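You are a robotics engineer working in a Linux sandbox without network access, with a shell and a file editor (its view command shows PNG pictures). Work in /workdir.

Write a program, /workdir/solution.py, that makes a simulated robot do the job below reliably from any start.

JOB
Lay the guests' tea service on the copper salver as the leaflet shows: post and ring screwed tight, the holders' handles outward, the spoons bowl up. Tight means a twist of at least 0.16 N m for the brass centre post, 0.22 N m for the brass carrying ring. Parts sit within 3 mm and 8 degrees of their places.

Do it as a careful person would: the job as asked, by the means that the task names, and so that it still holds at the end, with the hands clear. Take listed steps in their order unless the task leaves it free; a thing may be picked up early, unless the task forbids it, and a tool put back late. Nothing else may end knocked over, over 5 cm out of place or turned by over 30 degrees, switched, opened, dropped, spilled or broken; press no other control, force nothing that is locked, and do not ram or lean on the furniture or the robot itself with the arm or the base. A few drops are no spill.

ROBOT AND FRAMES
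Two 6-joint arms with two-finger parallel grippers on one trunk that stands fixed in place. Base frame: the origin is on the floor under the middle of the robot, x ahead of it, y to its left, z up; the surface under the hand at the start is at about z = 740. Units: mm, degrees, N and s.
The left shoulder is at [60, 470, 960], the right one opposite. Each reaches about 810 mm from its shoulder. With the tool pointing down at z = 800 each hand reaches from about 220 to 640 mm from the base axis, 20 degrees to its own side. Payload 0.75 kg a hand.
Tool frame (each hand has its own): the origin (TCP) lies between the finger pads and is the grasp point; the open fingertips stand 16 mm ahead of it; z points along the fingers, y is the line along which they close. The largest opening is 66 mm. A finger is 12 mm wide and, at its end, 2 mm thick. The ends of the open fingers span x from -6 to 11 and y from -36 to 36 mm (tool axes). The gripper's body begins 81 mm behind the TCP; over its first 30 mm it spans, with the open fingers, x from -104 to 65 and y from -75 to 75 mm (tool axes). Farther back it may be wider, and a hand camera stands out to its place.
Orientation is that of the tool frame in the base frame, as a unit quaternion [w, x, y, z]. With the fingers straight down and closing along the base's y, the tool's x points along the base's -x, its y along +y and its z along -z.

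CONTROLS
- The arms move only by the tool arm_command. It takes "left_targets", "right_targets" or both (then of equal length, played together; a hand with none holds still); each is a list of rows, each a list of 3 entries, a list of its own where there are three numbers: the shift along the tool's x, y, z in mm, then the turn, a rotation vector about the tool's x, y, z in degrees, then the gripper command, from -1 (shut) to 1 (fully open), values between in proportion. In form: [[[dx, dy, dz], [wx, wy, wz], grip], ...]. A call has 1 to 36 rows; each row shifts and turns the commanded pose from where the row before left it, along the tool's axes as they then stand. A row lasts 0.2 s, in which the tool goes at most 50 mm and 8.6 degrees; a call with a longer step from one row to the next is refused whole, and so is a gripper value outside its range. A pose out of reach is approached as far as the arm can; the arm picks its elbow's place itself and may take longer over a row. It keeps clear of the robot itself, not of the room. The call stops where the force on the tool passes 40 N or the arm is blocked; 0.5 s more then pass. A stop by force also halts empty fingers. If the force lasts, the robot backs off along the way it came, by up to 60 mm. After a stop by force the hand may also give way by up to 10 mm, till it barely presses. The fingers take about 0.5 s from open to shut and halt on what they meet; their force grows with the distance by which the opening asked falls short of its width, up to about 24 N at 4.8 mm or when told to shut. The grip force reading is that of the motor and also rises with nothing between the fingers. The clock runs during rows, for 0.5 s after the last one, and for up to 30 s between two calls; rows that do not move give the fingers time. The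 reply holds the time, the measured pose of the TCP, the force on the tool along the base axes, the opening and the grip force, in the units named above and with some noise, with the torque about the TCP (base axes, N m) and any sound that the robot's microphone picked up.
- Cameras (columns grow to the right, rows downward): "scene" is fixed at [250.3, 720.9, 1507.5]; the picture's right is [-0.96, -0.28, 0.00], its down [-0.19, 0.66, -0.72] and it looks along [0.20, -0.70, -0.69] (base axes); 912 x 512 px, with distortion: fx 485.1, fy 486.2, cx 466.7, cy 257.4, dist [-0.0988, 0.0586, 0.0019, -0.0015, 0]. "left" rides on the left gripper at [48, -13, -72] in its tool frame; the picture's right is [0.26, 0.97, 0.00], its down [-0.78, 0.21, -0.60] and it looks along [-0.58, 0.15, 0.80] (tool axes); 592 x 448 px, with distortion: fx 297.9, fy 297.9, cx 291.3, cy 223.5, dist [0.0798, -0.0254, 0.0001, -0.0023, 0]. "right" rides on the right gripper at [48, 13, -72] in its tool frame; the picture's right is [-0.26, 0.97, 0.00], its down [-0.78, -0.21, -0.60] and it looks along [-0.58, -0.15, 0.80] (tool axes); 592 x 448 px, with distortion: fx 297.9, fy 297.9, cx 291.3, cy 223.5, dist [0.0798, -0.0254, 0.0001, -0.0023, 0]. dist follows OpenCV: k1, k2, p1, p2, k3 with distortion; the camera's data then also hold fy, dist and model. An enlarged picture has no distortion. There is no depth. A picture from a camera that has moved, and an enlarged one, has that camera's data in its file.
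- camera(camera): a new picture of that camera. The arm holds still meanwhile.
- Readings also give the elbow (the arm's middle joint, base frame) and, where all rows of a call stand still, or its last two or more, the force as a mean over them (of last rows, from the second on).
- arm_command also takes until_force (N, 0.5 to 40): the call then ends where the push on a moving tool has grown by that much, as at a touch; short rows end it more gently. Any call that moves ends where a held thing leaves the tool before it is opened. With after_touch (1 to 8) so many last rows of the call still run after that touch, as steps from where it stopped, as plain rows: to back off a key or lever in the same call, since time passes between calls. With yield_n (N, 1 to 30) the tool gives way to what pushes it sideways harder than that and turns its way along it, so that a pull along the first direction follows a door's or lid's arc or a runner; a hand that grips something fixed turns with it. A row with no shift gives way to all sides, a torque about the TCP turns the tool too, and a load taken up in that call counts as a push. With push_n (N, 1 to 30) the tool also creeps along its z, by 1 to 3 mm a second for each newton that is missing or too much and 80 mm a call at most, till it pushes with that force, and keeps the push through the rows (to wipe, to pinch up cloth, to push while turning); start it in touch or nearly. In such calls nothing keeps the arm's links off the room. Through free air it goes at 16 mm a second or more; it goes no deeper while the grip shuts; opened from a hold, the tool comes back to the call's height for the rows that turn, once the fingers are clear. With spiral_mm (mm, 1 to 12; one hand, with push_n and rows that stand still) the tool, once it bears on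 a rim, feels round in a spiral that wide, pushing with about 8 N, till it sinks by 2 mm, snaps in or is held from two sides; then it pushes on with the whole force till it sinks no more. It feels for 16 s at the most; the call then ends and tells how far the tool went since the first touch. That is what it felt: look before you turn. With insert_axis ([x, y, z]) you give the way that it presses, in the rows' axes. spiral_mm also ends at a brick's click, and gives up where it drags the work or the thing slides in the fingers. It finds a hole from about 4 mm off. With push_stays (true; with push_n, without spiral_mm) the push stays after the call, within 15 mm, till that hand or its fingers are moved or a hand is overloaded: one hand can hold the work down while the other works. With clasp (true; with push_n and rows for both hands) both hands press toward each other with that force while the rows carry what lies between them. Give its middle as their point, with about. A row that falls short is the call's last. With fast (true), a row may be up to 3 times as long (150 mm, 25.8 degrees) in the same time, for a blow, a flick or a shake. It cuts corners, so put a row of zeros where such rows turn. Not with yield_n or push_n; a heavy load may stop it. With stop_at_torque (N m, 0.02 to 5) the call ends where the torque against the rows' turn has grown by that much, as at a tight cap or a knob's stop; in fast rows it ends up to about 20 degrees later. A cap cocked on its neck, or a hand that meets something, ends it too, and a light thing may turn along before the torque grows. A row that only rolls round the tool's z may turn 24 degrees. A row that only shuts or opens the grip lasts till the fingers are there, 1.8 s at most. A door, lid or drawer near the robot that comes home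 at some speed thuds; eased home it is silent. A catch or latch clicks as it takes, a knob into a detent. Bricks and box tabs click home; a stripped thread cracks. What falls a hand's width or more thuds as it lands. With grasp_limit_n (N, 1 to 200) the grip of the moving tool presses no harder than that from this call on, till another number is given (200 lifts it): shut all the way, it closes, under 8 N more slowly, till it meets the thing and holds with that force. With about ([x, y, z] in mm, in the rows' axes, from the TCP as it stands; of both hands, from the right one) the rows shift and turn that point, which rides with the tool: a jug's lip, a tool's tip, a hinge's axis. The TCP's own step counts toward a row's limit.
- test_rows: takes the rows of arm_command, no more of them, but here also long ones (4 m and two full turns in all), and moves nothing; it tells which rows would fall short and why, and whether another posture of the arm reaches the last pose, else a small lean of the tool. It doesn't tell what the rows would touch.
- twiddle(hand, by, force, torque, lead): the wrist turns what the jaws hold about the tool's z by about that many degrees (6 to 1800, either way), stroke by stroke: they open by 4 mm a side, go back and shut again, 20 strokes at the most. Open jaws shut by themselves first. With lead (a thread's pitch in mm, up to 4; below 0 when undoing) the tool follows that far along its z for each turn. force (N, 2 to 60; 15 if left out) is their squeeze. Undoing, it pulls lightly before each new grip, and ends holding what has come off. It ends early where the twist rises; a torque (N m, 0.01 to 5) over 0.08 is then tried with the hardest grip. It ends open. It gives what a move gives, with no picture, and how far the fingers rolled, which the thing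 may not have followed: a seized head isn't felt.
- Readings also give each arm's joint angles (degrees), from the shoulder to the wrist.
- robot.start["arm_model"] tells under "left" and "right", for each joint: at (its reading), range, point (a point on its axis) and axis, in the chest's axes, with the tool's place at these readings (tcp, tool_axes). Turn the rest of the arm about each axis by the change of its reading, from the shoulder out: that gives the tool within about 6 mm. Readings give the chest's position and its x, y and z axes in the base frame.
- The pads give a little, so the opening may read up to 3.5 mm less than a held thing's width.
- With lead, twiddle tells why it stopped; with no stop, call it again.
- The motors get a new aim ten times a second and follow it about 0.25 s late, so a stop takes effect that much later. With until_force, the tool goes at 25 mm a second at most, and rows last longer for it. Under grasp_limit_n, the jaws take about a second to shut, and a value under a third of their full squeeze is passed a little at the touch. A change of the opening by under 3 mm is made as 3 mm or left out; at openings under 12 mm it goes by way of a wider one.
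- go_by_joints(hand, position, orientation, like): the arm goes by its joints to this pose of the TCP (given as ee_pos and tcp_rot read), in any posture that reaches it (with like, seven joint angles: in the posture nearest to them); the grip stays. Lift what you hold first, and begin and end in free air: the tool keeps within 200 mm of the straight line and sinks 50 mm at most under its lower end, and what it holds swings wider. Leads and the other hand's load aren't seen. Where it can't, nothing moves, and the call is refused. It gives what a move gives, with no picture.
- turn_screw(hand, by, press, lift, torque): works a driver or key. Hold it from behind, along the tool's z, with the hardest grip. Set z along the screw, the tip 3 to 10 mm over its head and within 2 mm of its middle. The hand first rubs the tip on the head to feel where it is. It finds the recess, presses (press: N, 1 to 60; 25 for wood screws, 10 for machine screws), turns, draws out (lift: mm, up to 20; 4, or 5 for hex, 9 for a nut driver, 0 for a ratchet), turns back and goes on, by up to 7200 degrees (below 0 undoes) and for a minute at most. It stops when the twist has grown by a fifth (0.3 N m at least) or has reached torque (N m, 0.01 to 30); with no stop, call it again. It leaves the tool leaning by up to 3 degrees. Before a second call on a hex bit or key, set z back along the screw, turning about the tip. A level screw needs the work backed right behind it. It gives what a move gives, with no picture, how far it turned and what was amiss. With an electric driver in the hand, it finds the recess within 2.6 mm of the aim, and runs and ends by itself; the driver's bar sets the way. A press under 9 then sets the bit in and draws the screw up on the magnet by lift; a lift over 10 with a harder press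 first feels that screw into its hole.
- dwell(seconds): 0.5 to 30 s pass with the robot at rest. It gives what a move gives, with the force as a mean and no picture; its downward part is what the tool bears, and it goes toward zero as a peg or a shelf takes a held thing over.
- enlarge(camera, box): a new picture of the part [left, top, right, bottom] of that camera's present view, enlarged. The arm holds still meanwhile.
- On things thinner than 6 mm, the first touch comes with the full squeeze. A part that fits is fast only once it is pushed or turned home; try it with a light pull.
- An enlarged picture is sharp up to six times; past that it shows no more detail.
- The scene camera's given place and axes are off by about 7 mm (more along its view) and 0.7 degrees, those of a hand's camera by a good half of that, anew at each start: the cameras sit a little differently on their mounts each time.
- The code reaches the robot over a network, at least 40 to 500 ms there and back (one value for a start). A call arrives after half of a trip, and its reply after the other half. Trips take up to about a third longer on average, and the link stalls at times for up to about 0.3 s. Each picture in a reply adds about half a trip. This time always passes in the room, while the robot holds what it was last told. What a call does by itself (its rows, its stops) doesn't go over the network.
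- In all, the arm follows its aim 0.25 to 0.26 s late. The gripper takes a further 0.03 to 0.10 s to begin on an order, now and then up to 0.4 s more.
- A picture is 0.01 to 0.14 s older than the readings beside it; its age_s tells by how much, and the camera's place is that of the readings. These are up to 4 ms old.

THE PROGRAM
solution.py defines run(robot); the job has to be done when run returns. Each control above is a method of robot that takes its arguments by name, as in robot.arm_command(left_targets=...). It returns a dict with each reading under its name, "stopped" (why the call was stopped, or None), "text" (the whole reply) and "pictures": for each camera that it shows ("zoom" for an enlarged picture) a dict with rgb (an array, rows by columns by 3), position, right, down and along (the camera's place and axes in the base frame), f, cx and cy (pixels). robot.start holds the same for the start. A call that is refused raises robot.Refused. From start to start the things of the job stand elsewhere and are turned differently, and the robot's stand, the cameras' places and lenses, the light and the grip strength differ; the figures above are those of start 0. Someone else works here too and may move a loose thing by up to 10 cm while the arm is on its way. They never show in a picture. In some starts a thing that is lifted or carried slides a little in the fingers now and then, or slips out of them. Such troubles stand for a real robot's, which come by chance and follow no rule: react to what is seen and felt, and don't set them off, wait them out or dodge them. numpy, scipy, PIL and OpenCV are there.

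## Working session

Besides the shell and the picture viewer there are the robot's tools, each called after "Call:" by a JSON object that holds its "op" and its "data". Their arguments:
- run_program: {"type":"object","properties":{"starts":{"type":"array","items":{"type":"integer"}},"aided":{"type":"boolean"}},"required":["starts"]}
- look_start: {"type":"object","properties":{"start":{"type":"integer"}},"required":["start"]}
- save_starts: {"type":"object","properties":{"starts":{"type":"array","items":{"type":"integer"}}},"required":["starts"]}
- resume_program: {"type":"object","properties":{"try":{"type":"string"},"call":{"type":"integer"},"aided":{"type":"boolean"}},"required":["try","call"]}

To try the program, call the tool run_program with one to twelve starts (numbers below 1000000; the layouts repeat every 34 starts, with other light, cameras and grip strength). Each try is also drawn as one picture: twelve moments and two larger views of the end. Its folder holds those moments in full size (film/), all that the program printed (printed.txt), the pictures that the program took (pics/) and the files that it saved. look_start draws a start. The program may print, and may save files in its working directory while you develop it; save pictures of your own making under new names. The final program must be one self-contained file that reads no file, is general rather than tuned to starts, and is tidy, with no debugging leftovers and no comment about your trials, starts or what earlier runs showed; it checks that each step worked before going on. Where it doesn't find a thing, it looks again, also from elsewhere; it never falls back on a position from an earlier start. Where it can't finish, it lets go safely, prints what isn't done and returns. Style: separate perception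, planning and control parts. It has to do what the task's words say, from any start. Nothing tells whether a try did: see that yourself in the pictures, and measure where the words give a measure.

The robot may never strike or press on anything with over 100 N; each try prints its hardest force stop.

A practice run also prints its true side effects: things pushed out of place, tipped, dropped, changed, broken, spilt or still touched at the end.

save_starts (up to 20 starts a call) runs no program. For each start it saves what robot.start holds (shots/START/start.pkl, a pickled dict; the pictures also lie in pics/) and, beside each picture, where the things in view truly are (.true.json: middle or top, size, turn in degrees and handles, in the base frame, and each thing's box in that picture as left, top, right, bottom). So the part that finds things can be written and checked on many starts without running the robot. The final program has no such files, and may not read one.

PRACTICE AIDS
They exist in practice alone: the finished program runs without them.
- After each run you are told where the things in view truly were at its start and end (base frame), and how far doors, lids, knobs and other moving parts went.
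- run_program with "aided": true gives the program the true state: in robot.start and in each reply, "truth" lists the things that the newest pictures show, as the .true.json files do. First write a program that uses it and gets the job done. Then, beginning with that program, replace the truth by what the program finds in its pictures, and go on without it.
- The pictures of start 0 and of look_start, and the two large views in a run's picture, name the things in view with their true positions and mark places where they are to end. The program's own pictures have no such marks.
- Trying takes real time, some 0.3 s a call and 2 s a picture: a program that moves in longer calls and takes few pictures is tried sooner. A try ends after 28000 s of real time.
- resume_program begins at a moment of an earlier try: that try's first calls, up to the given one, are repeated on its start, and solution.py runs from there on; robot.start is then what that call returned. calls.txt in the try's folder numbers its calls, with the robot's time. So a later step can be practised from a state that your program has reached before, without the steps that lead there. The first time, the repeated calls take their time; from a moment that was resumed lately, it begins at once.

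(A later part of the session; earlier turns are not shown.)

Call:
{"op": "run_program", "data": {"starts": [0,2,4,7,15,23]}}

```text
start 0: the program ran to its end; ended at 1183 s after 720 calls; force stops 0; side effects: none; picture: runs/027_start0/film.png
truly, at the start (base frame, mm): copper service salver middle [485.0, 70.0, 774.0], turned -90.0 degrees; copper sugar dish middle [383.0, -135.0, 769.0], turned -90.0 degrees; copper glass holder middle [366.0, 277.0, 774.0], turned 90.0 degrees; blue-rimmed tea glass middle [352.0, 373.0, 795.0], turned -81.0 degrees; copper glass lid middle [366.0, -248.0, 770.0], turned -90.0 degrees; guest spoon middle [627.0, -65.0, 804.0], turned -90.0 degrees; copper glass holder middle [452.0, 277.0, 774.0], turned 90.0 degrees; blue-rimmed tea glass middle [452.0, 385.0, 795.0], turned -90.0 degrees; copper glass lid middle [607.0, -323.0, 758.0], turned 92.0 degrees; guest spoon middle [627.0, -107.0, 804.0], turned -90.0 degrees; copper glass holder middle [538.0, 277.0, 774.0], turned 90.0 degrees; blue-rimmed tea glass middle [538.0, 385.0, 795.0], turned -90.0 degrees; copper glass lid middle [534.0, -326.0, 758.0], turned 93.0 degrees; guest spoon middle [627.0, -149.0, 804.0], turned -90.0 degrees; copper glass holder middle [624.0, 277.0, 774.0], turned 90.0 degrees; blue-rimmed tea glass middle [624.0, 385.0, 795.0], turned -90.0 degrees
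truly, at the end (base frame, mm): copper service salver middle [510.0, 62.0, 774.0], turned -95.0 degrees; copper sugar dish middle [510.0, 62.0, 861.0], turned -115.0 degrees; copper glass holder middle [367.0, 276.0, 774.0], turned 90.0 degrees; blue-rimmed tea glass middle [353.0, 373.0, 795.0], turned -81.0 degrees; copper glass lid middle [367.0, -248.0, 770.0], turned -90.0 degrees; guest spoon middle [627.0, -65.0, 804.0], turned -90.0 degrees; copper glass holder middle [453.0, 276.0, 774.0], turned 90.0 degrees; blue-rimmed tea glass middle [453.0, 385.0, 795.0], turned -90.0 degrees; copper glass lid middle [607.0, -323.0, 758.0], turned 92.0 degrees; guest spoon middle [627.0, -107.0, 804.0], turned -90.0 degrees; copper glass holder middle [539.0, 276.0, 774.0], turned 90.0 degrees; blue-rimmed tea glass middle [539.0, 385.0, 795.0], turned -90.0 degrees; copper glass lid middle [534.0, -326.0, 758.0], turned 93.0 degrees; guest spoon middle [627.0, -149.0, 804.0], turned -90.0 degrees; copper glass holder middle [625.0, 276.0, 774.0], turned 90.0 degrees; blue-rimmed tea glass middle [625.0, 385.0, 795.0], turned -90.0 degrees

start 2: the program ran to its end; ended at 3492 s after 1964 calls; force stops 0; side effects: none; picture: runs/027_start2/film.png
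truly, at the start (base frame, mm): copper service salver middle [385.0, 120.0, 774.0], turned -90.0 degrees; copper sugar dish middle [253.0, -77.0, 769.0], turned -4.0 degrees; copper glass holder middle [266.0, 327.0, 774.0], turned 90.0 degrees; blue-rimmed tea glass middle [226.0, 560.0, 765.0], turned -168.0 degrees; copper glass lid middle [246.0, -224.0, 770.0], turned -69.0 degrees; guest spoon middle [527.0, -15.0, 804.0], turned -90.0 degrees; copper glass holder middle [352.0, 327.0, 774.0], turned 90.0 degrees; blue-rimmed tea glass middle [352.0, 435.0, 795.0], turned -90.0 degrees; copper glass lid middle [356.0, -266.0, 761.0], turned 2.0 degrees; guest spoon middle [527.0, -57.0, 804.0], turned -90.0 degrees; copper glass holder middle [438.0, 327.0, 774.0], turned 90.0 degrees; blue-rimmed tea glass middle [438.0, 435.0, 795.0], turned -90.0 degrees; copper glass lid middle [347.0, -193.0, 770.0], turned -88.0 degrees; guest spoon middle [527.0, -99.0, 804.0], turned -90.0 degrees; copper glass holder middle [524.0, 327.0, 774.0], turned 90.0 degrees; blue-rimmed tea glass middle [524.0, 435.0, 795.0], turned -90.0 degrees
truly, at the end (base frame, mm): copper service salver middle [384.0, 122.0, 774.0], turned -91.0 degrees; copper sugar dish middle [385.0, 122.0, 861.0], turned 97.0 degrees; copper glass holder middle [293.0, 123.0, 778.0], turned 180.0 degrees; blue-rimmed tea glass middle [386.0, 202.0, 811.0], turned -44.0 degrees; copper glass lid middle [384.0, 41.0, 866.0], turned 159.0 degrees; guest spoon middle [440.0, 220.0, 765.0], turned 45.0 degrees; copper glass holder middle [476.0, 120.0, 778.0], turned 0.0 degrees; blue-rimmed tea glass middle [383.0, 41.0, 811.0], turned 149.0 degrees; copper glass lid middle [466.0, 119.0, 866.0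], turned 166.0 degrees; guest spoon middle [524.0, -55.0, 804.0], turned -90.0 degrees; copper glass holder middle [386.0, 214.0, 778.0], turned 89.0 degrees; blue-rimmed tea glass middle [305.0, 122.0, 811.0], turned 15.0 degrees; copper glass lid middle [306.0, 122.0, 866.0], turned 172.0 degrees; guest spoon middle [524.0, -97.0, 804.0], turned -90.0 degrees; copper glass holder middle [386.0, 30.0, 778.0], turned -75.0 degrees; blue-rimmed tea glass middle [465.0, 120.0, 811.0], turned -124.0 degrees

start 4: the program ran to its end; ended at 623 s after 329 calls; force stops 0; side effects: none; picture: runs/027_start4/film.png
truly, at the start (base frame, mm): copper service salver middle [485.0, 220.0, 774.0], turned -90.0 degrees; copper sugar dish middle [372.0, 26.0, 769.0], turned -19.0 degrees; copper glass holder middle [349.0, 413.0, 774.0], turned 58.0 degrees; blue-rimmed tea glass middle [367.0, 672.0, 765.0], turned 167.0 degrees; copper glass lid middle [318.0, -96.0, 765.0], turned 98.0 degrees; guest spoon middle [627.0, 85.0, 804.0], turned -90.0 degrees; copper glass holder middle [452.0, 427.0, 774.0], turned 90.0 degrees; blue-rimmed tea glass middle [452.0, 535.0, 795.0], turned -90.0 degrees; copper glass lid middle [444.0, -178.0, 758.0], turned -177.0 degrees; guest spoon middle [627.0, 43.0, 804.0], turned -90.0 degrees; copper glass holder middle [538.0, 427.0, 774.0], turned 90.0 degrees; blue-rimmed tea glass middle [538.0, 535.0, 795.0], turned -90.0 degrees; copper glass lid middle [538.0, -98.0, 770.0], turned -90.0 degrees; guest spoon middle [627.0, 1.0, 804.0], turned -90.0 degrees; copper glass holder middle [624.0, 427.0, 774.0], turned 90.0 degrees; blue-rimmed tea glass middle [681.0, 645.0, 765.0], turned -22.0 degrees
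truly, at the end (base frame, mm): copper service salver middle [488.0, 219.0, 774.0], turned -90.0 degrees; copper sugar dish middle [488.0, 219.0, 861.0], turned -67.0 degrees; copper glass holder middle [350.0, 413.0, 774.0], turned 58.0 degrees; blue-rimmed tea glass middle [367.0, 672.0, 765.0], turned 167.0 degrees; copper glass lid middle [317.0, -96.0, 765.0], turned 98.0 degrees; guest spoon middle [627.0, 85.0, 804.0], turned -90.0 degrees; copper glass holder middle [452.0, 427.0, 774.0], turned 90.0 degrees; blue-rimmed tea glass middle [452.0, 535.0, 795.0], turned -90.0 degrees; copper glass lid middle [444.0, -178.0, 758.0], turned -177.0 degrees; guest spoon middle [627.0, 43.0, 804.0], turned -90.0 degrees; copper glass holder middle [538.0, 427.0, 774.0], turned 90.0 degrees; blue-rimmed tea glass middle [538.0, 535.0, 795.0], turned -90.0 degrees; copper glass lid middle [538.0, -98.0, 770.0], turned -90.0 degrees; guest spoon middle [627.0, 1.0, 804.0], turned -90.0 degrees; copper glass holder middle [624.0, 427.0, 774.0], turned 90.0 degrees; blue-rimmed tea glass middle [681.0, 645.0, 765.0], turned -22.0 degrees

start 7: the program ran to its end; ended at 1542 s after 913 calls; force stops 0; side effects: none; picture: runs/027_start7/film.png
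truly, at the start (base frame, mm): copper service salver middle [435.0, 120.0, 774.0], turned -90.0 degrees; copper sugar dish middle [294.0, -64.0, 769.0], turned -89.0 degrees; copper glass holder middle [257.0, 302.0, 763.0], turned -173.0 degrees; blue-rimmed tea glass middle [319.0, 504.0, 783.0], turned -40.0 degrees; copper glass lid middle [274.0, -212.0, 767.0], turned 48.0 degrees; guest spoon middle [577.0, -15.0, 804.0], turned -90.0 degrees; copper glass holder middle [402.0, 327.0, 774.0], turned 90.0 degrees; blue-rimmed tea glass middle [402.0, 435.0, 795.0], turned -90.0 degrees; copper glass lid middle [489.0, -289.0, 758.0], turned 16.0 degrees; guest spoon middle [577.0, -57.0, 804.0], turned -90.0 degrees; copper glass holder middle [488.0, 327.0, 774.0], turned 90.0 degrees; blue-rimmed tea glass middle [488.0, 435.0, 795.0], turned -90.0 degrees; copper glass lid middle [403.0, -218.0, 770.0], turned -96.0 degrees; guest spoon middle [577.0, -99.0, 804.0], turned -90.0 degrees; copper glass holder middle [574.0, 327.0, 774.0], turned 90.0 degrees; blue-rimmed tea glass middle [574.0, 435.0, 795.0], turned -90.0 degrees
truly, at the end (base frame, mm): copper service salver middle [440.0, 118.0, 774.0], turned -90.0 degrees; copper sugar dish middle [440.0, 117.0, 861.0], turned 112.0 degrees; copper glass holder middle [255.0, 302.0, 763.0], turned -173.0 degrees; blue-rimmed tea glass middle [319.0, 504.0, 783.0], turned -40.0 degrees; copper glass lid middle [271.0, -213.0, 766.0], turned 46.0 degrees; guest spoon middle [576.0, -16.0, 804.0], turned -90.0 degrees; copper glass holder middle [532.0, 116.0, 778.0], turned -3.0 degrees; blue-rimmed tea glass middle [403.0, 434.0, 795.0], turned -90.0 degrees; copper glass lid middle [489.0, -289.0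, 758.0], turned 16.0 degrees; guest spoon middle [576.0, -58.0, 804.0], turned -90.0 degrees; copper glass holder middle [350.0, -84.0, 774.0], turned 30.0 degrees; blue-rimmed tea glass middle [489.0, 434.0, 795.0], turned -90.0 degrees; copper glass lid middle [403.0, -219.0, 770.0], turned -96.0 degrees; guest spoon middle [576.0, -100.0, 804.0], turned -90.0 degrees; copper glass holder middle [476.0, -90.0, 774.0], turned 58.0 degrees; blue-rimmed tea glass middle [575.0, 434.0, 795.0], turned -90.0 degrees

start 15: the program ran to its end; ended at 600 s after 314 calls; force stops 1, the hardest at 40 N; side effects: none; picture: runs/027_start15/film.png
truly, at the start (base frame, mm): copper service salver middle [535.0, 170.0, 774.0], turned -90.0 degrees; copper sugar dish middle [433.0, -35.0, 769.0], turned -90.0 degrees; copper glass holder middle [404.0, 363.0, 774.0], turned 120.0 degrees; blue-rimmed tea glass middle [377.0, 618.0, 765.0], turned -1.0 degrees; copper glass lid middle [362.0, -119.0, 764.0], turned 0.0 degrees; guest spoon middle [677.0, 35.0, 804.0], turned -90.0 degrees; copper glass holder middle [502.0, 377.0, 774.0], turned 90.0 degrees; blue-rimmed tea glass middle [502.0, 485.0, 795.0], turned -90.0 degrees; copper glass lid middle [502.0, -148.0, 770.0], turned -90.0 degrees; guest spoon middle [677.0, -7.0, 804.0], turned -90.0 degrees; copper glass holder middle [588.0, 377.0, 774.0], turned 90.0 degrees; blue-rimmed tea glass middle [588.0, 485.0, 795.0], turned -90.0 degrees; copper glass lid middle [472.0, -235.0, 758.0], turned 123.0 degrees; guest spoon middle [677.0, -49.0, 804.0], turned -90.0 degrees; copper glass holder middle [674.0, 377.0, 774.0], turned 90.0 degrees; blue-rimmed tea glass middle [674.0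, 485.0, 795.0], turned -90.0 degrees
truly, at the end (base frame, mm): copper service salver middle [601.0, 153.0, 774.0], turned -143.0 degrees; copper sugar dish middle [433.0, -35.0, 769.0], turned -90.0 degrees; copper glass holder middle [405.0, 363.0, 774.0], turned 120.0 degrees; blue-rimmed tea glass middle [377.0, 618.0, 765.0], turned -1.0 degrees; copper glass lid middle [362.0, -119.0, 764.0], turned 0.0 degrees; guest spoon middle [677.0, 35.0, 804.0], turned -90.0 degrees; copper glass holder middle [503.0, 376.0, 774.0], turned 90.0 degrees; blue-rimmed tea glass middle [503.0, 485.0, 795.0], turned -90.0 degrees; copper glass lid middle [502.0, -148.0, 770.0], turned -90.0 degrees; guest spoon middle [677.0, -7.0, 804.0], turned -90.0 degrees; copper glass holder middle [589.0, 376.0, 774.0], turned 90.0 degrees; blue-rimmed tea glass middle [589.0, 485.0, 795.0], turned -90.0 degrees; copper glass lid middle [472.0, -235.0, 758.0], turned 123.0 degrees; guest spoon middle [677.0, -49.0, 804.0], turned -90.0 degrees; copper glass holder middle [675.0, 376.0, 774.0], turned 90.0 degrees; blue-rimmed tea glass middle [675.0, 485.0, 795.0], turned -90.0 degrees

start 23: the program ran to its end; ended at 793 s after 392 calls; force stops 1, the hardest at 40 N; side effects: none; picture: runs/027_start23/film.png
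truly, at the start (base frame, mm): copper service salver middle [435.0, 20.0, 774.0], turned -90.0 degrees; copper sugar dish middle [303.0, -176.0, 769.0], turned 139.0 degrees; copper glass holder middle [316.0, 227.0, 774.0], turned 90.0 degrees; blue-rimmed tea glass middle [276.0, 411.0, 783.0], turned 111.0 degrees; copper glass lid middle [316.0, -298.0, 770.0], turned -90.0 degrees; guest spoon middle [577.0, -115.0, 804.0], turned -90.0 degrees; copper glass holder middle [402.0, 227.0, 774.0], turned 90.0 degrees; blue-rimmed tea glass middle [402.0, 335.0, 795.0], turned -90.0 degrees; copper glass lid middle [400.0, -378.0, 758.0], turned -35.0 degrees; guest spoon middle [577.0, -157.0, 804.0], turned -90.0 degrees; copper glass holder middle [488.0, 227.0, 774.0], turned 90.0 degrees; blue-rimmed tea glass middle [488.0, 335.0, 795.0], turned -90.0 degrees; copper glass lid middle [568.0, -376.0, 758.0], turned -3.0 degrees; guest spoon middle [577.0, -199.0, 804.0], turned -90.0 degrees; copper glass holder middle [574.0, 227.0, 774.0], turned 90.0 degrees; blue-rimmed tea glass middle [574.0, 335.0, 795.0], turned -90.0 degrees
truly, at the end (base frame, mm): copper service salver middle [433.0, 17.0, 774.0], turned -90.0 degrees; copper sugar dish middle [306.0, -189.0, 769.0], turned 135.0 degrees; copper glass holder middle [316.0, 227.0, 774.0], turned 90.0 degrees; blue-rimmed tea glass middle [276.0, 411.0, 783.0], turned 111.0 degrees; copper glass lid middle [316.0, -298.0, 770.0], turned -90.0 degrees; guest spoon middle [577.0, -115.0, 804.0], turned -90.0 degrees; copper glass holder middle [402.0, 227.0, 774.0], turned 90.0 degrees; blue-rimmed tea glass middle [402.0, 335.0, 795.0], turned -90.0 degrees; copper glass lid middle [400.0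, -378.0, 758.0], turned -35.0 degrees; guest spoon middle [577.0, -157.0, 804.0], turned -90.0 degrees; copper glass holder middle [488.0, 227.0, 774.0], turned 90.0 degrees; blue-rimmed tea glass middle [488.0, 335.0, 795.0], turned -90.0 degrees; copper glass lid middle [568.0, -376.0, 758.0], turned -3.0 degrees; guest spoon middle [577.0, -199.0, 804.0], turned -90.0 degrees; copper glass holder middle [574.0, 227.0, 774.0], turned 90.0 degrees; blue-rimmed tea glass middle [574.0, 335.0, 795.0], turned -90.0 degrees
```

```bash
cd /workdir; wc -l src/*.py; ls runs | tail -12
```

```text
   187 src/a_geometry.py
   321 src/b_models.py
   637 src/c_perception.py
   466 src/d_planning.py
   195 src/e_control.py
   412 src/f_job.py
  2218 total
024_start2
025_start2
026_start0
026_start2
026_start4
026_start7
027_start0
027_start15
027_start2
027_start23
027_start4
027_start7
```

```bash
cd /workdir; cat src/f_job.py
```

```text
# ======================================================================================================================
# The job
# ======================================================================================================================

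SEARCH_AREA = np.array([[-200.0, -445.0], [262.0, 485.0]])      # in the mat's frame
TORQUE_MARGIN = 0.18        # N m over what is asked, as the reading includes the wrist's friction
MOST_TURNS = 9 * 2 * np.pi  # twice what a thread takes
PRESS = 2.5                 # how far the aim passes a thing's seat as it is set down
COLUMN_TOP = 935.0          # of the post with the ring on it
MOST_TRIES = 10             # for each place


def alike(one, other, distance, angle):
    step = to_step(inverse(one) @ other)
    return norm(step[:3]) < distance and norm(step[3:]) < angle


def pointing_down(hand, x, y, z):
    return joints_for(hand, shift(x, y, z) @ turn(Y, np.pi))


class Job:
    """One arm works at a time, while the other waits aside.

    `held` is the thing in the working hand and `grasp` the way it is held, or is about to be. `traces` are the spots
    where things were lost that haven't been looked for yet, and `astray` tells that the salver has been lost.
    """

    def __init__(self, robot):
        self.world = World()
        self.arms = {hand: Arm(robot, hand, self.world.calibration) for hand in SIDE}
        self.arm, self.held, self.grasp = self.arms["right"], None, None
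        self.traces, self.penalties, self.astray = [], {}, False

    @property
    def in_hand(self):
        return inverse(self.grasp.pose)

    # Moving

    def unseen(self):
        """The height up to which there may be things that haven't been found."""
        missing = [kind for kind in KINDS if len(self.world.of_kind(kind)) + bool(self.held and self.held.kind is kind) < kind.count]
        return max([MAT_Z + kind.height for kind in missing] + [COLUMN_TOP * self.astray])

    def reach(self, tool):
        return joints_for(self.arm.hand, within_reach(self.arm.hand, tool)[0])

    def go(self, joints):
        """Takes the working arm, with what it holds, over everything to the joint angles."""
        arm = self.arm
        load = carry(self.in_hand, self.held.kind.skin) if self.held else np.zeros((0, 3))
        legs = plan_route(Clutter(self.world), arm.hand, arm.joints, joints, max(arm.gap, arm.opening), load,
                          max(CARRY_HEIGHT, self.unseen() + 15))
        if legs is None:
            raise Setback(f"the {arm.hand} arm finds no free way")
        arm.trim = np.eye(4)
        for leg, speed in zip(legs, (BRISK, BRISK, STEADY)):
            if np.ptp(leg, axis=0).max() > 0.3 * DEG:
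                arm.follow(leg, speed)

    def park(self):
        self.go(pointing_down(self.arm.hand, 300, 600 * SIDE[self.arm.hand], 1060))

    def use(self, hand):
        if self.arm is not self.arms[hand]:
            self.park()
            self.arm = self.arms[hand]

    # Looking

    def look(self):
        """A view from where the hand stands, which also tells where the hand and the salver truly are."""
        view = self.arm.picture()
        if not self.world.locate(view, self.held and (self.held.kind, self.in_hand)) and view.salver_due > 100:
            self.astray = True
            raise Setback("the salver isn't where it was")
        self.arm.agree_with(view)
        return view

    def overview(self):
        """Looks for the salver from high up."""
        x, y = self.world.calibration.salver()[:2, 3] + RANDOM.normal(size=2) * 20
        self.go(pointing_down(self.arm.hand, max(x - 220, 250), y + 60 * SIDE[self.arm.hand] - 30, 1050))
        self.astray = False
        self.look()

    def find_salver(self):
        """Calibrates each hand's camera on its fingers, and its arm on the salver."""
        for hand, lanes in (("left", (170, 280, 60, 220)), ("right", (-60, 30, -150, -10))):
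            self.use(hand)
            mounted, views = False, 0
            for i, lane in enumerate(2 * lanes):
                self.go(pointing_down(hand, 260 + 50 * (i // 4), lane, 1010))
                view = self.arm.picture()
                mounted = mounted or self.world.calibration.fit_mount(view)
                if mounted and self.world.locate(view):
                    self.world.views.append(view)
                    views += 1
                if views == 2:
                    break
            else:
                raise Setback("the salver isn't to be seen")
            self.scan(*SEARCH_AREA, 1.4, [hand])

    def scan(self, low, high, looks, hands=None):
        """Takes views of a region of the mat's frame, till they show each spot about so many times."""
        x, y = grid(*np.linspace(low, high, 32).T)
        for hand in hands or sorted(SIDE, key=lambda hand: hand != self.arm.hand):
            for _ in range(8):
                spots = carry(self.world.calibration.mat(), np.column_stack([x, y, 0 * x]))
                needs = np.clip(looks + 0 * x - sum(coverage(view.hand, view.camera, spots) for view in self.world.views), 0, 1)
                needs *= (spots[:, 1] * SIDE[hand] > 30 * SIDE[hand] - 20) * (spots[:, 0] > 180)
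                needs *= np.where(self.world.beyond_mat(spots).max(1) < 30, 1, 0.5)
                if needs.sum() < 0.03 * len(spots):
                    break
                joints, gain = plan_look(Clutter(self.world, unseen=self.unseen()), hand, self.arms[hand].joints, spots, needs,
                                         self.world.views)
                if gain < 0.015 * len(spots):
                    break
                self.use(hand)
                self.arm.opening = FULL_OPENING
                self.go(joints)
                self.world.views.append(self.look())

    def search(self):
        """Looks for what is missing: about the spots where it was lost, then everywhere, more and more closely."""
        spots = [carry(inverse(self.world.calibration.mat()), trace)[:2] for trace in self.traces]
        stages = [(spot - reach, spot + reach, looks, True) for reach, looks in ((80, 1.4), (150, 2.2)) for spot in spots]
        stages += [(*SEARCH_AREA, looks, bool(spots) or looks > 3) for looks in (1.4, 2.6, 3.8)]
        for low, high, looks, anyhow in stages:
            if self.world.missing():
                self.scan(low, high, looks)
                recognise(self.world, low, high, anyhow)
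        self.traces = []

    def lose(self, things):
        """Strikes off things that aren't where they were thought to be."""
        for thing in things:
            self.world.things.remove(thing)
            self.traces.append(thing.middle)
        if things:
            self.world.views.clear()
            raise Setback(f"the {things[0].kind.name} isn't where it was")

    def sight(self, thing):
        """Looks at a thing from where the hand stands, corrects its pose, and checks its neighbours."""
        view = self.look()
        self.lose(vanished(self.world, view) if measure(self.world, [view], thing) else [thing])

    def measure_held(self):
        """Looks how the thing sits in the hand."""
        in_hand = fit_held(self.world, self.look(), self.held.kind, self.in_hand) if self.arm.gap > 1 else None
        if in_hand is not None:
            self.grasp = self.grasp.shifted_to(inverse(in_hand))
        elif not max(self.grasp.width - 5, 1) < self.arm.gap < self.grasp.width + 2:
            raise Setback(f"the {self.held.kind.name} isn't between the fingers")

    # Handling

    def grip_for(self, plan, near=None):
        """Chooses the grasp for a plan, and returns the tool's pose for it."""
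        penalty = self.penalties.get((plan.thing, plan.hand), 0)
        grip = plan_grip(self.world, plan, penalty, near)
        if grip is None:
            raise Setback(f"there is no grip on the {plan.thing.kind.name}")
        plan.grasp = grasps_of(plan.thing.kind)[grip[0]]
        return grip[1]

    def approach(self, plan):
        """Brings the open fingers to just before the plan's thing, looking at it on the way; returns the tool's goal."""
        self.use(plan.hand)
        arm, thing = self.arm, plan.thing
        tool = self.grip_for(plan)
        for _ in range(3):
            arm.opening = max(plan.grasp.opening, 40)
            self.go(self.reach(tool @ shift(z=-plan.grasp.back)))
            self.sight(thing)
            tool = self.grip_for(plan, tool)
            if alike(arm.tool, tool @ shift(z=-plan.grasp.back), 14, 14 * DEG):
                break
        else:
            raise Setback(f"the hand doesn't come to rest before the {thing.kind.name}")
        self.grasp, arm.opening = plan.grasp, plan.grasp.opening
        arm.slide(tool @ shift(z=8 - self.grasp.back))
        arm.slide(tool @ shift(z=-self.grasp.depth - 4))
        level = self.grasp.pose[2, 3] * UP
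        before = carry(thing.pose, level)
        self.sight(thing)
        tool = shift(*carry(thing.pose, level) - before) @ tool
        arm.settle(tool @ shift(z=-self.grasp.depth - 4), tolerances=(1, 4, 1.5))
        return tool

    def close_on(self, thing, tool):
        """Takes hold of the thing with the tool at a pose."""
        arm = self.arm
        arm.slide(tool, SLOW)
        arm.settle(tool)
        arm.set_opening(0)
        miss = inverse(tool) @ arm.tool
        miss[1, 3] = 0
        self.held, self.grasp = thing, self.grasp.shifted_to(self.grasp.pose @ miss)
        self.world.things.remove(thing)
        self.world.views.clear()
        if not max(self.grasp.width - 5.5, 1) < arm.gap < self.grasp.width + 3:
            self.let_go()
            raise Setback(f"the fingers didn't close on the {thing.kind.name}")

    def bring(self, places):
        """Carries the held thing to hover over the first of the places that it can go in; returns that and the pose."""
        arm, tool = self.arm, None
        for _ in range(6):
            self.measure_held()
            release = plan_release(Clutter(self.world), arm.hand, self.grasp, places(), tool)
            if release is None:
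                raise Setback(f"there is no way to put the {self.held.kind.name} down")
            place, pose = release
            tool, foot = pose @ self.grasp.pose, self.in_hand[:3, 3]
            hover = within_reach(arm.hand, shift(z=place.depth + HOVER) @ tool, foot)[0]
            if alike(arm.tool, hover, 7, 4 * DEG):
                return place, pose
            if alike(arm.tool, hover, 18, 15 * DEG):
                arm.slide(hover, point=foot)
            else:
                self.go(self.reach(hover))
        raise Setback(f"the {self.held.kind.name} doesn't come to rest over its place")

    def lower(self, place, pose):
        """Lowers the held thing into its place, step by step. Returns by how much it stays too high."""
        arm, foot, tool = self.arm, self.in_hand[:3, 3], pose @ self.grasp.pose

        def height():
            return carry(arm.tool, foot)[2] - pose[2, 3]

        entry = shift(z=max(place.depth - 1, 0)) @ tool
        poised = arm.way_along(entry[None], foot)[0]
        poised[1] -= 8 / norm((carry(entry, foot) - SHOULDER[arm.hand])[:2])
        arm.follow(poised, SLOW)
        goal = max(place.depth - 6, -PRESS)
        arm.dip(entry, foot, max(place.depth - 1, 0) - goal)
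        stalls = 0
        while stalls < 2 and (goal > -PRESS or height() > 1.5):
            stalls = stalls + 1 if height() > goal + 3.5 else 0
            goal = max(goal if stalls else height() - 10, -PRESS)
            arm.slide(shift(z=goal) @ tool, SLOW, foot, 2 * DEG, pressing=True)
        return height()

    def put(self, places):
        """Sets the held thing into the first of the places that it can go in, feeling about if it catches on the rim."""
        for nudge in ((0, 0), (0, 0), (1.3, 0), (0, 1.3), (-1.3, 0), (0, -1.3)):
            place, pose = self.bring(places)
            height = self.lower(place, shift(*nudge) @ pose)
            self.world.calibration.loosen_salver(1.5 * (place.name is not None))
            if height < 3 + THREAD_DEPTH * place.threaded:
                self.held.place = place.name
                return
            self.arm.slide(shift(z=place.depth + HOVER - height) @ self.arm.tool)
        raise Setback(f"the {self.held.kind.name} doesn't go in")

    def screw(self):
        """Screws the held thing home, pressing down so that the salver doesn't turn along."""
        arm, thing, turned, torques = self.arm, self.held, 0.0, [0.0, 0.0]
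        while min(torques[-2:]) < TIGHT[thing.kind] + TORQUE_MARGIN:
            if turned > MOST_TURNS:
                raise Setback(f"the {thing.kind.name} doesn't get tight")
            if arm.reading[5] > JOINT_HIGH[5] - 8 * DEG:
                self.regrip()
            step = min(JOINT_HIGH[5] - arm.reading[5], (5 if torques[-1] > 0.17 else 22) * DEG)
            torques.append(arm.twist(carry(arm.tool, self.in_hand[:3, 3]), step, 4.0))
            turned += step
        thing.tight = True

    def regrip(self):
        """Lets go of a thing on its thread, winds the wrist back and takes hold again."""
        arm, thing = self.arm, self.held
        self.let_go(FULL_OPENING - 10)
        arm.roll(-(thing.kind.period or arm.reading[5] - JOINT_LOW[5]))
        self.world.calibration.loosen_salver(1.5)
        self.sight(thing)
        seat = shift(*self.world.calibration.salver()[:2, 3], thing.pose[2, 3])
        spins = yaw_of(thing.pose) + (np.array([0, np.pi]) if thing.kind.period else circle(360))
        grasps = grasps_of(thing.kind)
        self.grasp = grasps[np.argmax(np.where(grasps.coaxial, tilt_of(grasps.pose), 0))]
        tools = seat @ turn(Z, spins) @ self.grasp.pose
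        self.close_on(thing, tools[norm(to_step(inverse(arm.tool) @ tools)[:, 3:]).argmin()])

    def let_go(self, opening=None):
        """Opens the fingers on the held thing, which is then thought to be where it was."""
        arm, thing = self.arm, self.held
        arm.relax()
        thing.pose, self.held = arm.tool @ self.in_hand, None
        self.world.things.append(thing)
        arm.set_opening(opening or self.grasp.opening)

    def withdraw(self):
        """Draws the open fingers back from a thing."""
        grasp, self.grasp = self.grasp, None
        self.arm.slide(self.arm.tool @ shift(z=-grasp.back))
        self.arm.set_opening(max(grasp.opening, 40))

    def candidates(self, kind, name):
        """The thing that sits in a place, if one does, or else those that may be put there."""
        seated = self.world.at_place(kind, name)
        return [seated] if seated else [thing for thing in self.world.of_kind(kind) if thing.place is None]

    def fill(self, kind, name):
        """One move towards having a thing of the kind sit in the place of that name, and tight if it has a thread."""
        def own_place():
            return next(place for place in places_for(self.world, kind) if place.name == name)

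        def places():
            first = plan.via or own_place()
            if plan.tipping:
                first.allow_tipping()
            return [first] + stopovers(self.world, thing)

        things, plan = self.candidates(kind, name), None
        for close in (np.inf, CLOSE_COST) * bool(things):
            plan = plan or plan_transfer(self.world, things, own_place(), self.penalties, close)
        if plan is None:
            self.penalties.clear()
            raise Setback(f"there is no {kind.name} to be had")
        thing, depth = plan.thing, origin_of(self.world, plan.thing).depth
        try:
            self.close_on(thing, self.approach(plan))
            if thing.place is None:
                self.arm.slide(shift(z=depth + HOVER) @ self.arm.tool)
                self.put(places)
            if kind in TIGHT and thing.place is not None:
                self.screw()
            self.let_go()
            self.withdraw()
            self.sight(thing)
        except Setback:
            self.penalties[thing, plan.hand] = self.penalties.get((thing, plan.hand), 0) + plan.misgivings()
            raise
        thing.place = self.world.place_of(thing, 1 if kind in (HOLDER, GLASS, LID, SPOON) else 1.8)

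    def recover(self):
        """Frees the working hand after a setback: what it still holds is set down, and it draws back."""
        arm, thing = self.arm, self.held
        if thing and arm.gap <= 1:
            self.traces.append(carry(arm.tool @ self.in_hand, thing.kind.shape.centre))
            self.held = None
        elif thing:
            if thing.place is None:
                if self.astray:
                    self.overview()
                self.put(lambda: stopovers(self.world, thing) + last_resorts(self.world, thing, arm.tool @ self.in_hand))
            self.let_go()
        if self.grasp:
            self.withdraw()
        if self.astray:
            self.overview()

    def inspect(self):
        """Looks the laid salver over from several sides; what is out of place is then due again."""
        self.world.views.clear()
        centre = carry(inverse(self.world.calibration.mat()), self.world.calibration.salver()[:3, 3])[:2]
        self.scan(centre - 100, centre + 100, 2.2)
        for thing in self.world.things:
            if measure(self.world, self.world.views, thing):
                thing.place = self.world.place_of(thing, 1.25 if thing.kind in (HOLDER, GLASS, LID, SPOON) else 2.5)

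    def due(self):
        """The kinds and the names of the places that are still to be done, in the leaflet's order."""
        sitting = {(thing.kind, thing.place) for thing in self.world.things if thing.tight or thing.kind not in TIGHT}
        return [(kind, place.name) for kind in KINDS for place in places_for(self.world, kind) if (kind, place.name) not in sitting]

    def lay(self):
        """Works through the leaflet, and starts a step anew where it goes wrong."""
        tries, inspected = collections.Counter(), False
        while self.due() or not inspected:
            step = (self.due() or [None])[0]
            tries[step] += 1
            if tries[step] > MOST_TRIES:
                return
            try:
                self.recover()
                if self.traces or step and not self.candidates(*step):
                    self.search()
                if step is None:
                    self.inspect()
                elif step in self.due():
                    self.fill(*step)
                inspected = step is None
            except Setback as setback:
                print(f"Setback: {setback}.")

    def finish(self):
        """Leaves the hands empty and clear."""
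        for _ in range(3):
            try:
                self.recover()
                self.park()
                return
            except Setback as setback:
                print(f"Setback: {setback}.")


def run(robot):
    job = Job(robot)
    try:
        job.find_salver()
        job.lay()
    except Setback as setback:
        print(f"Giving up: {setback}.")
    job.finish()
    undone = collections.Counter(kind.name for kind, _ in job.due())
    print("Not done: " + ", ".join(f"{count} x {name}" for name, count in undone.items()) if undone else "The service is laid.")
```

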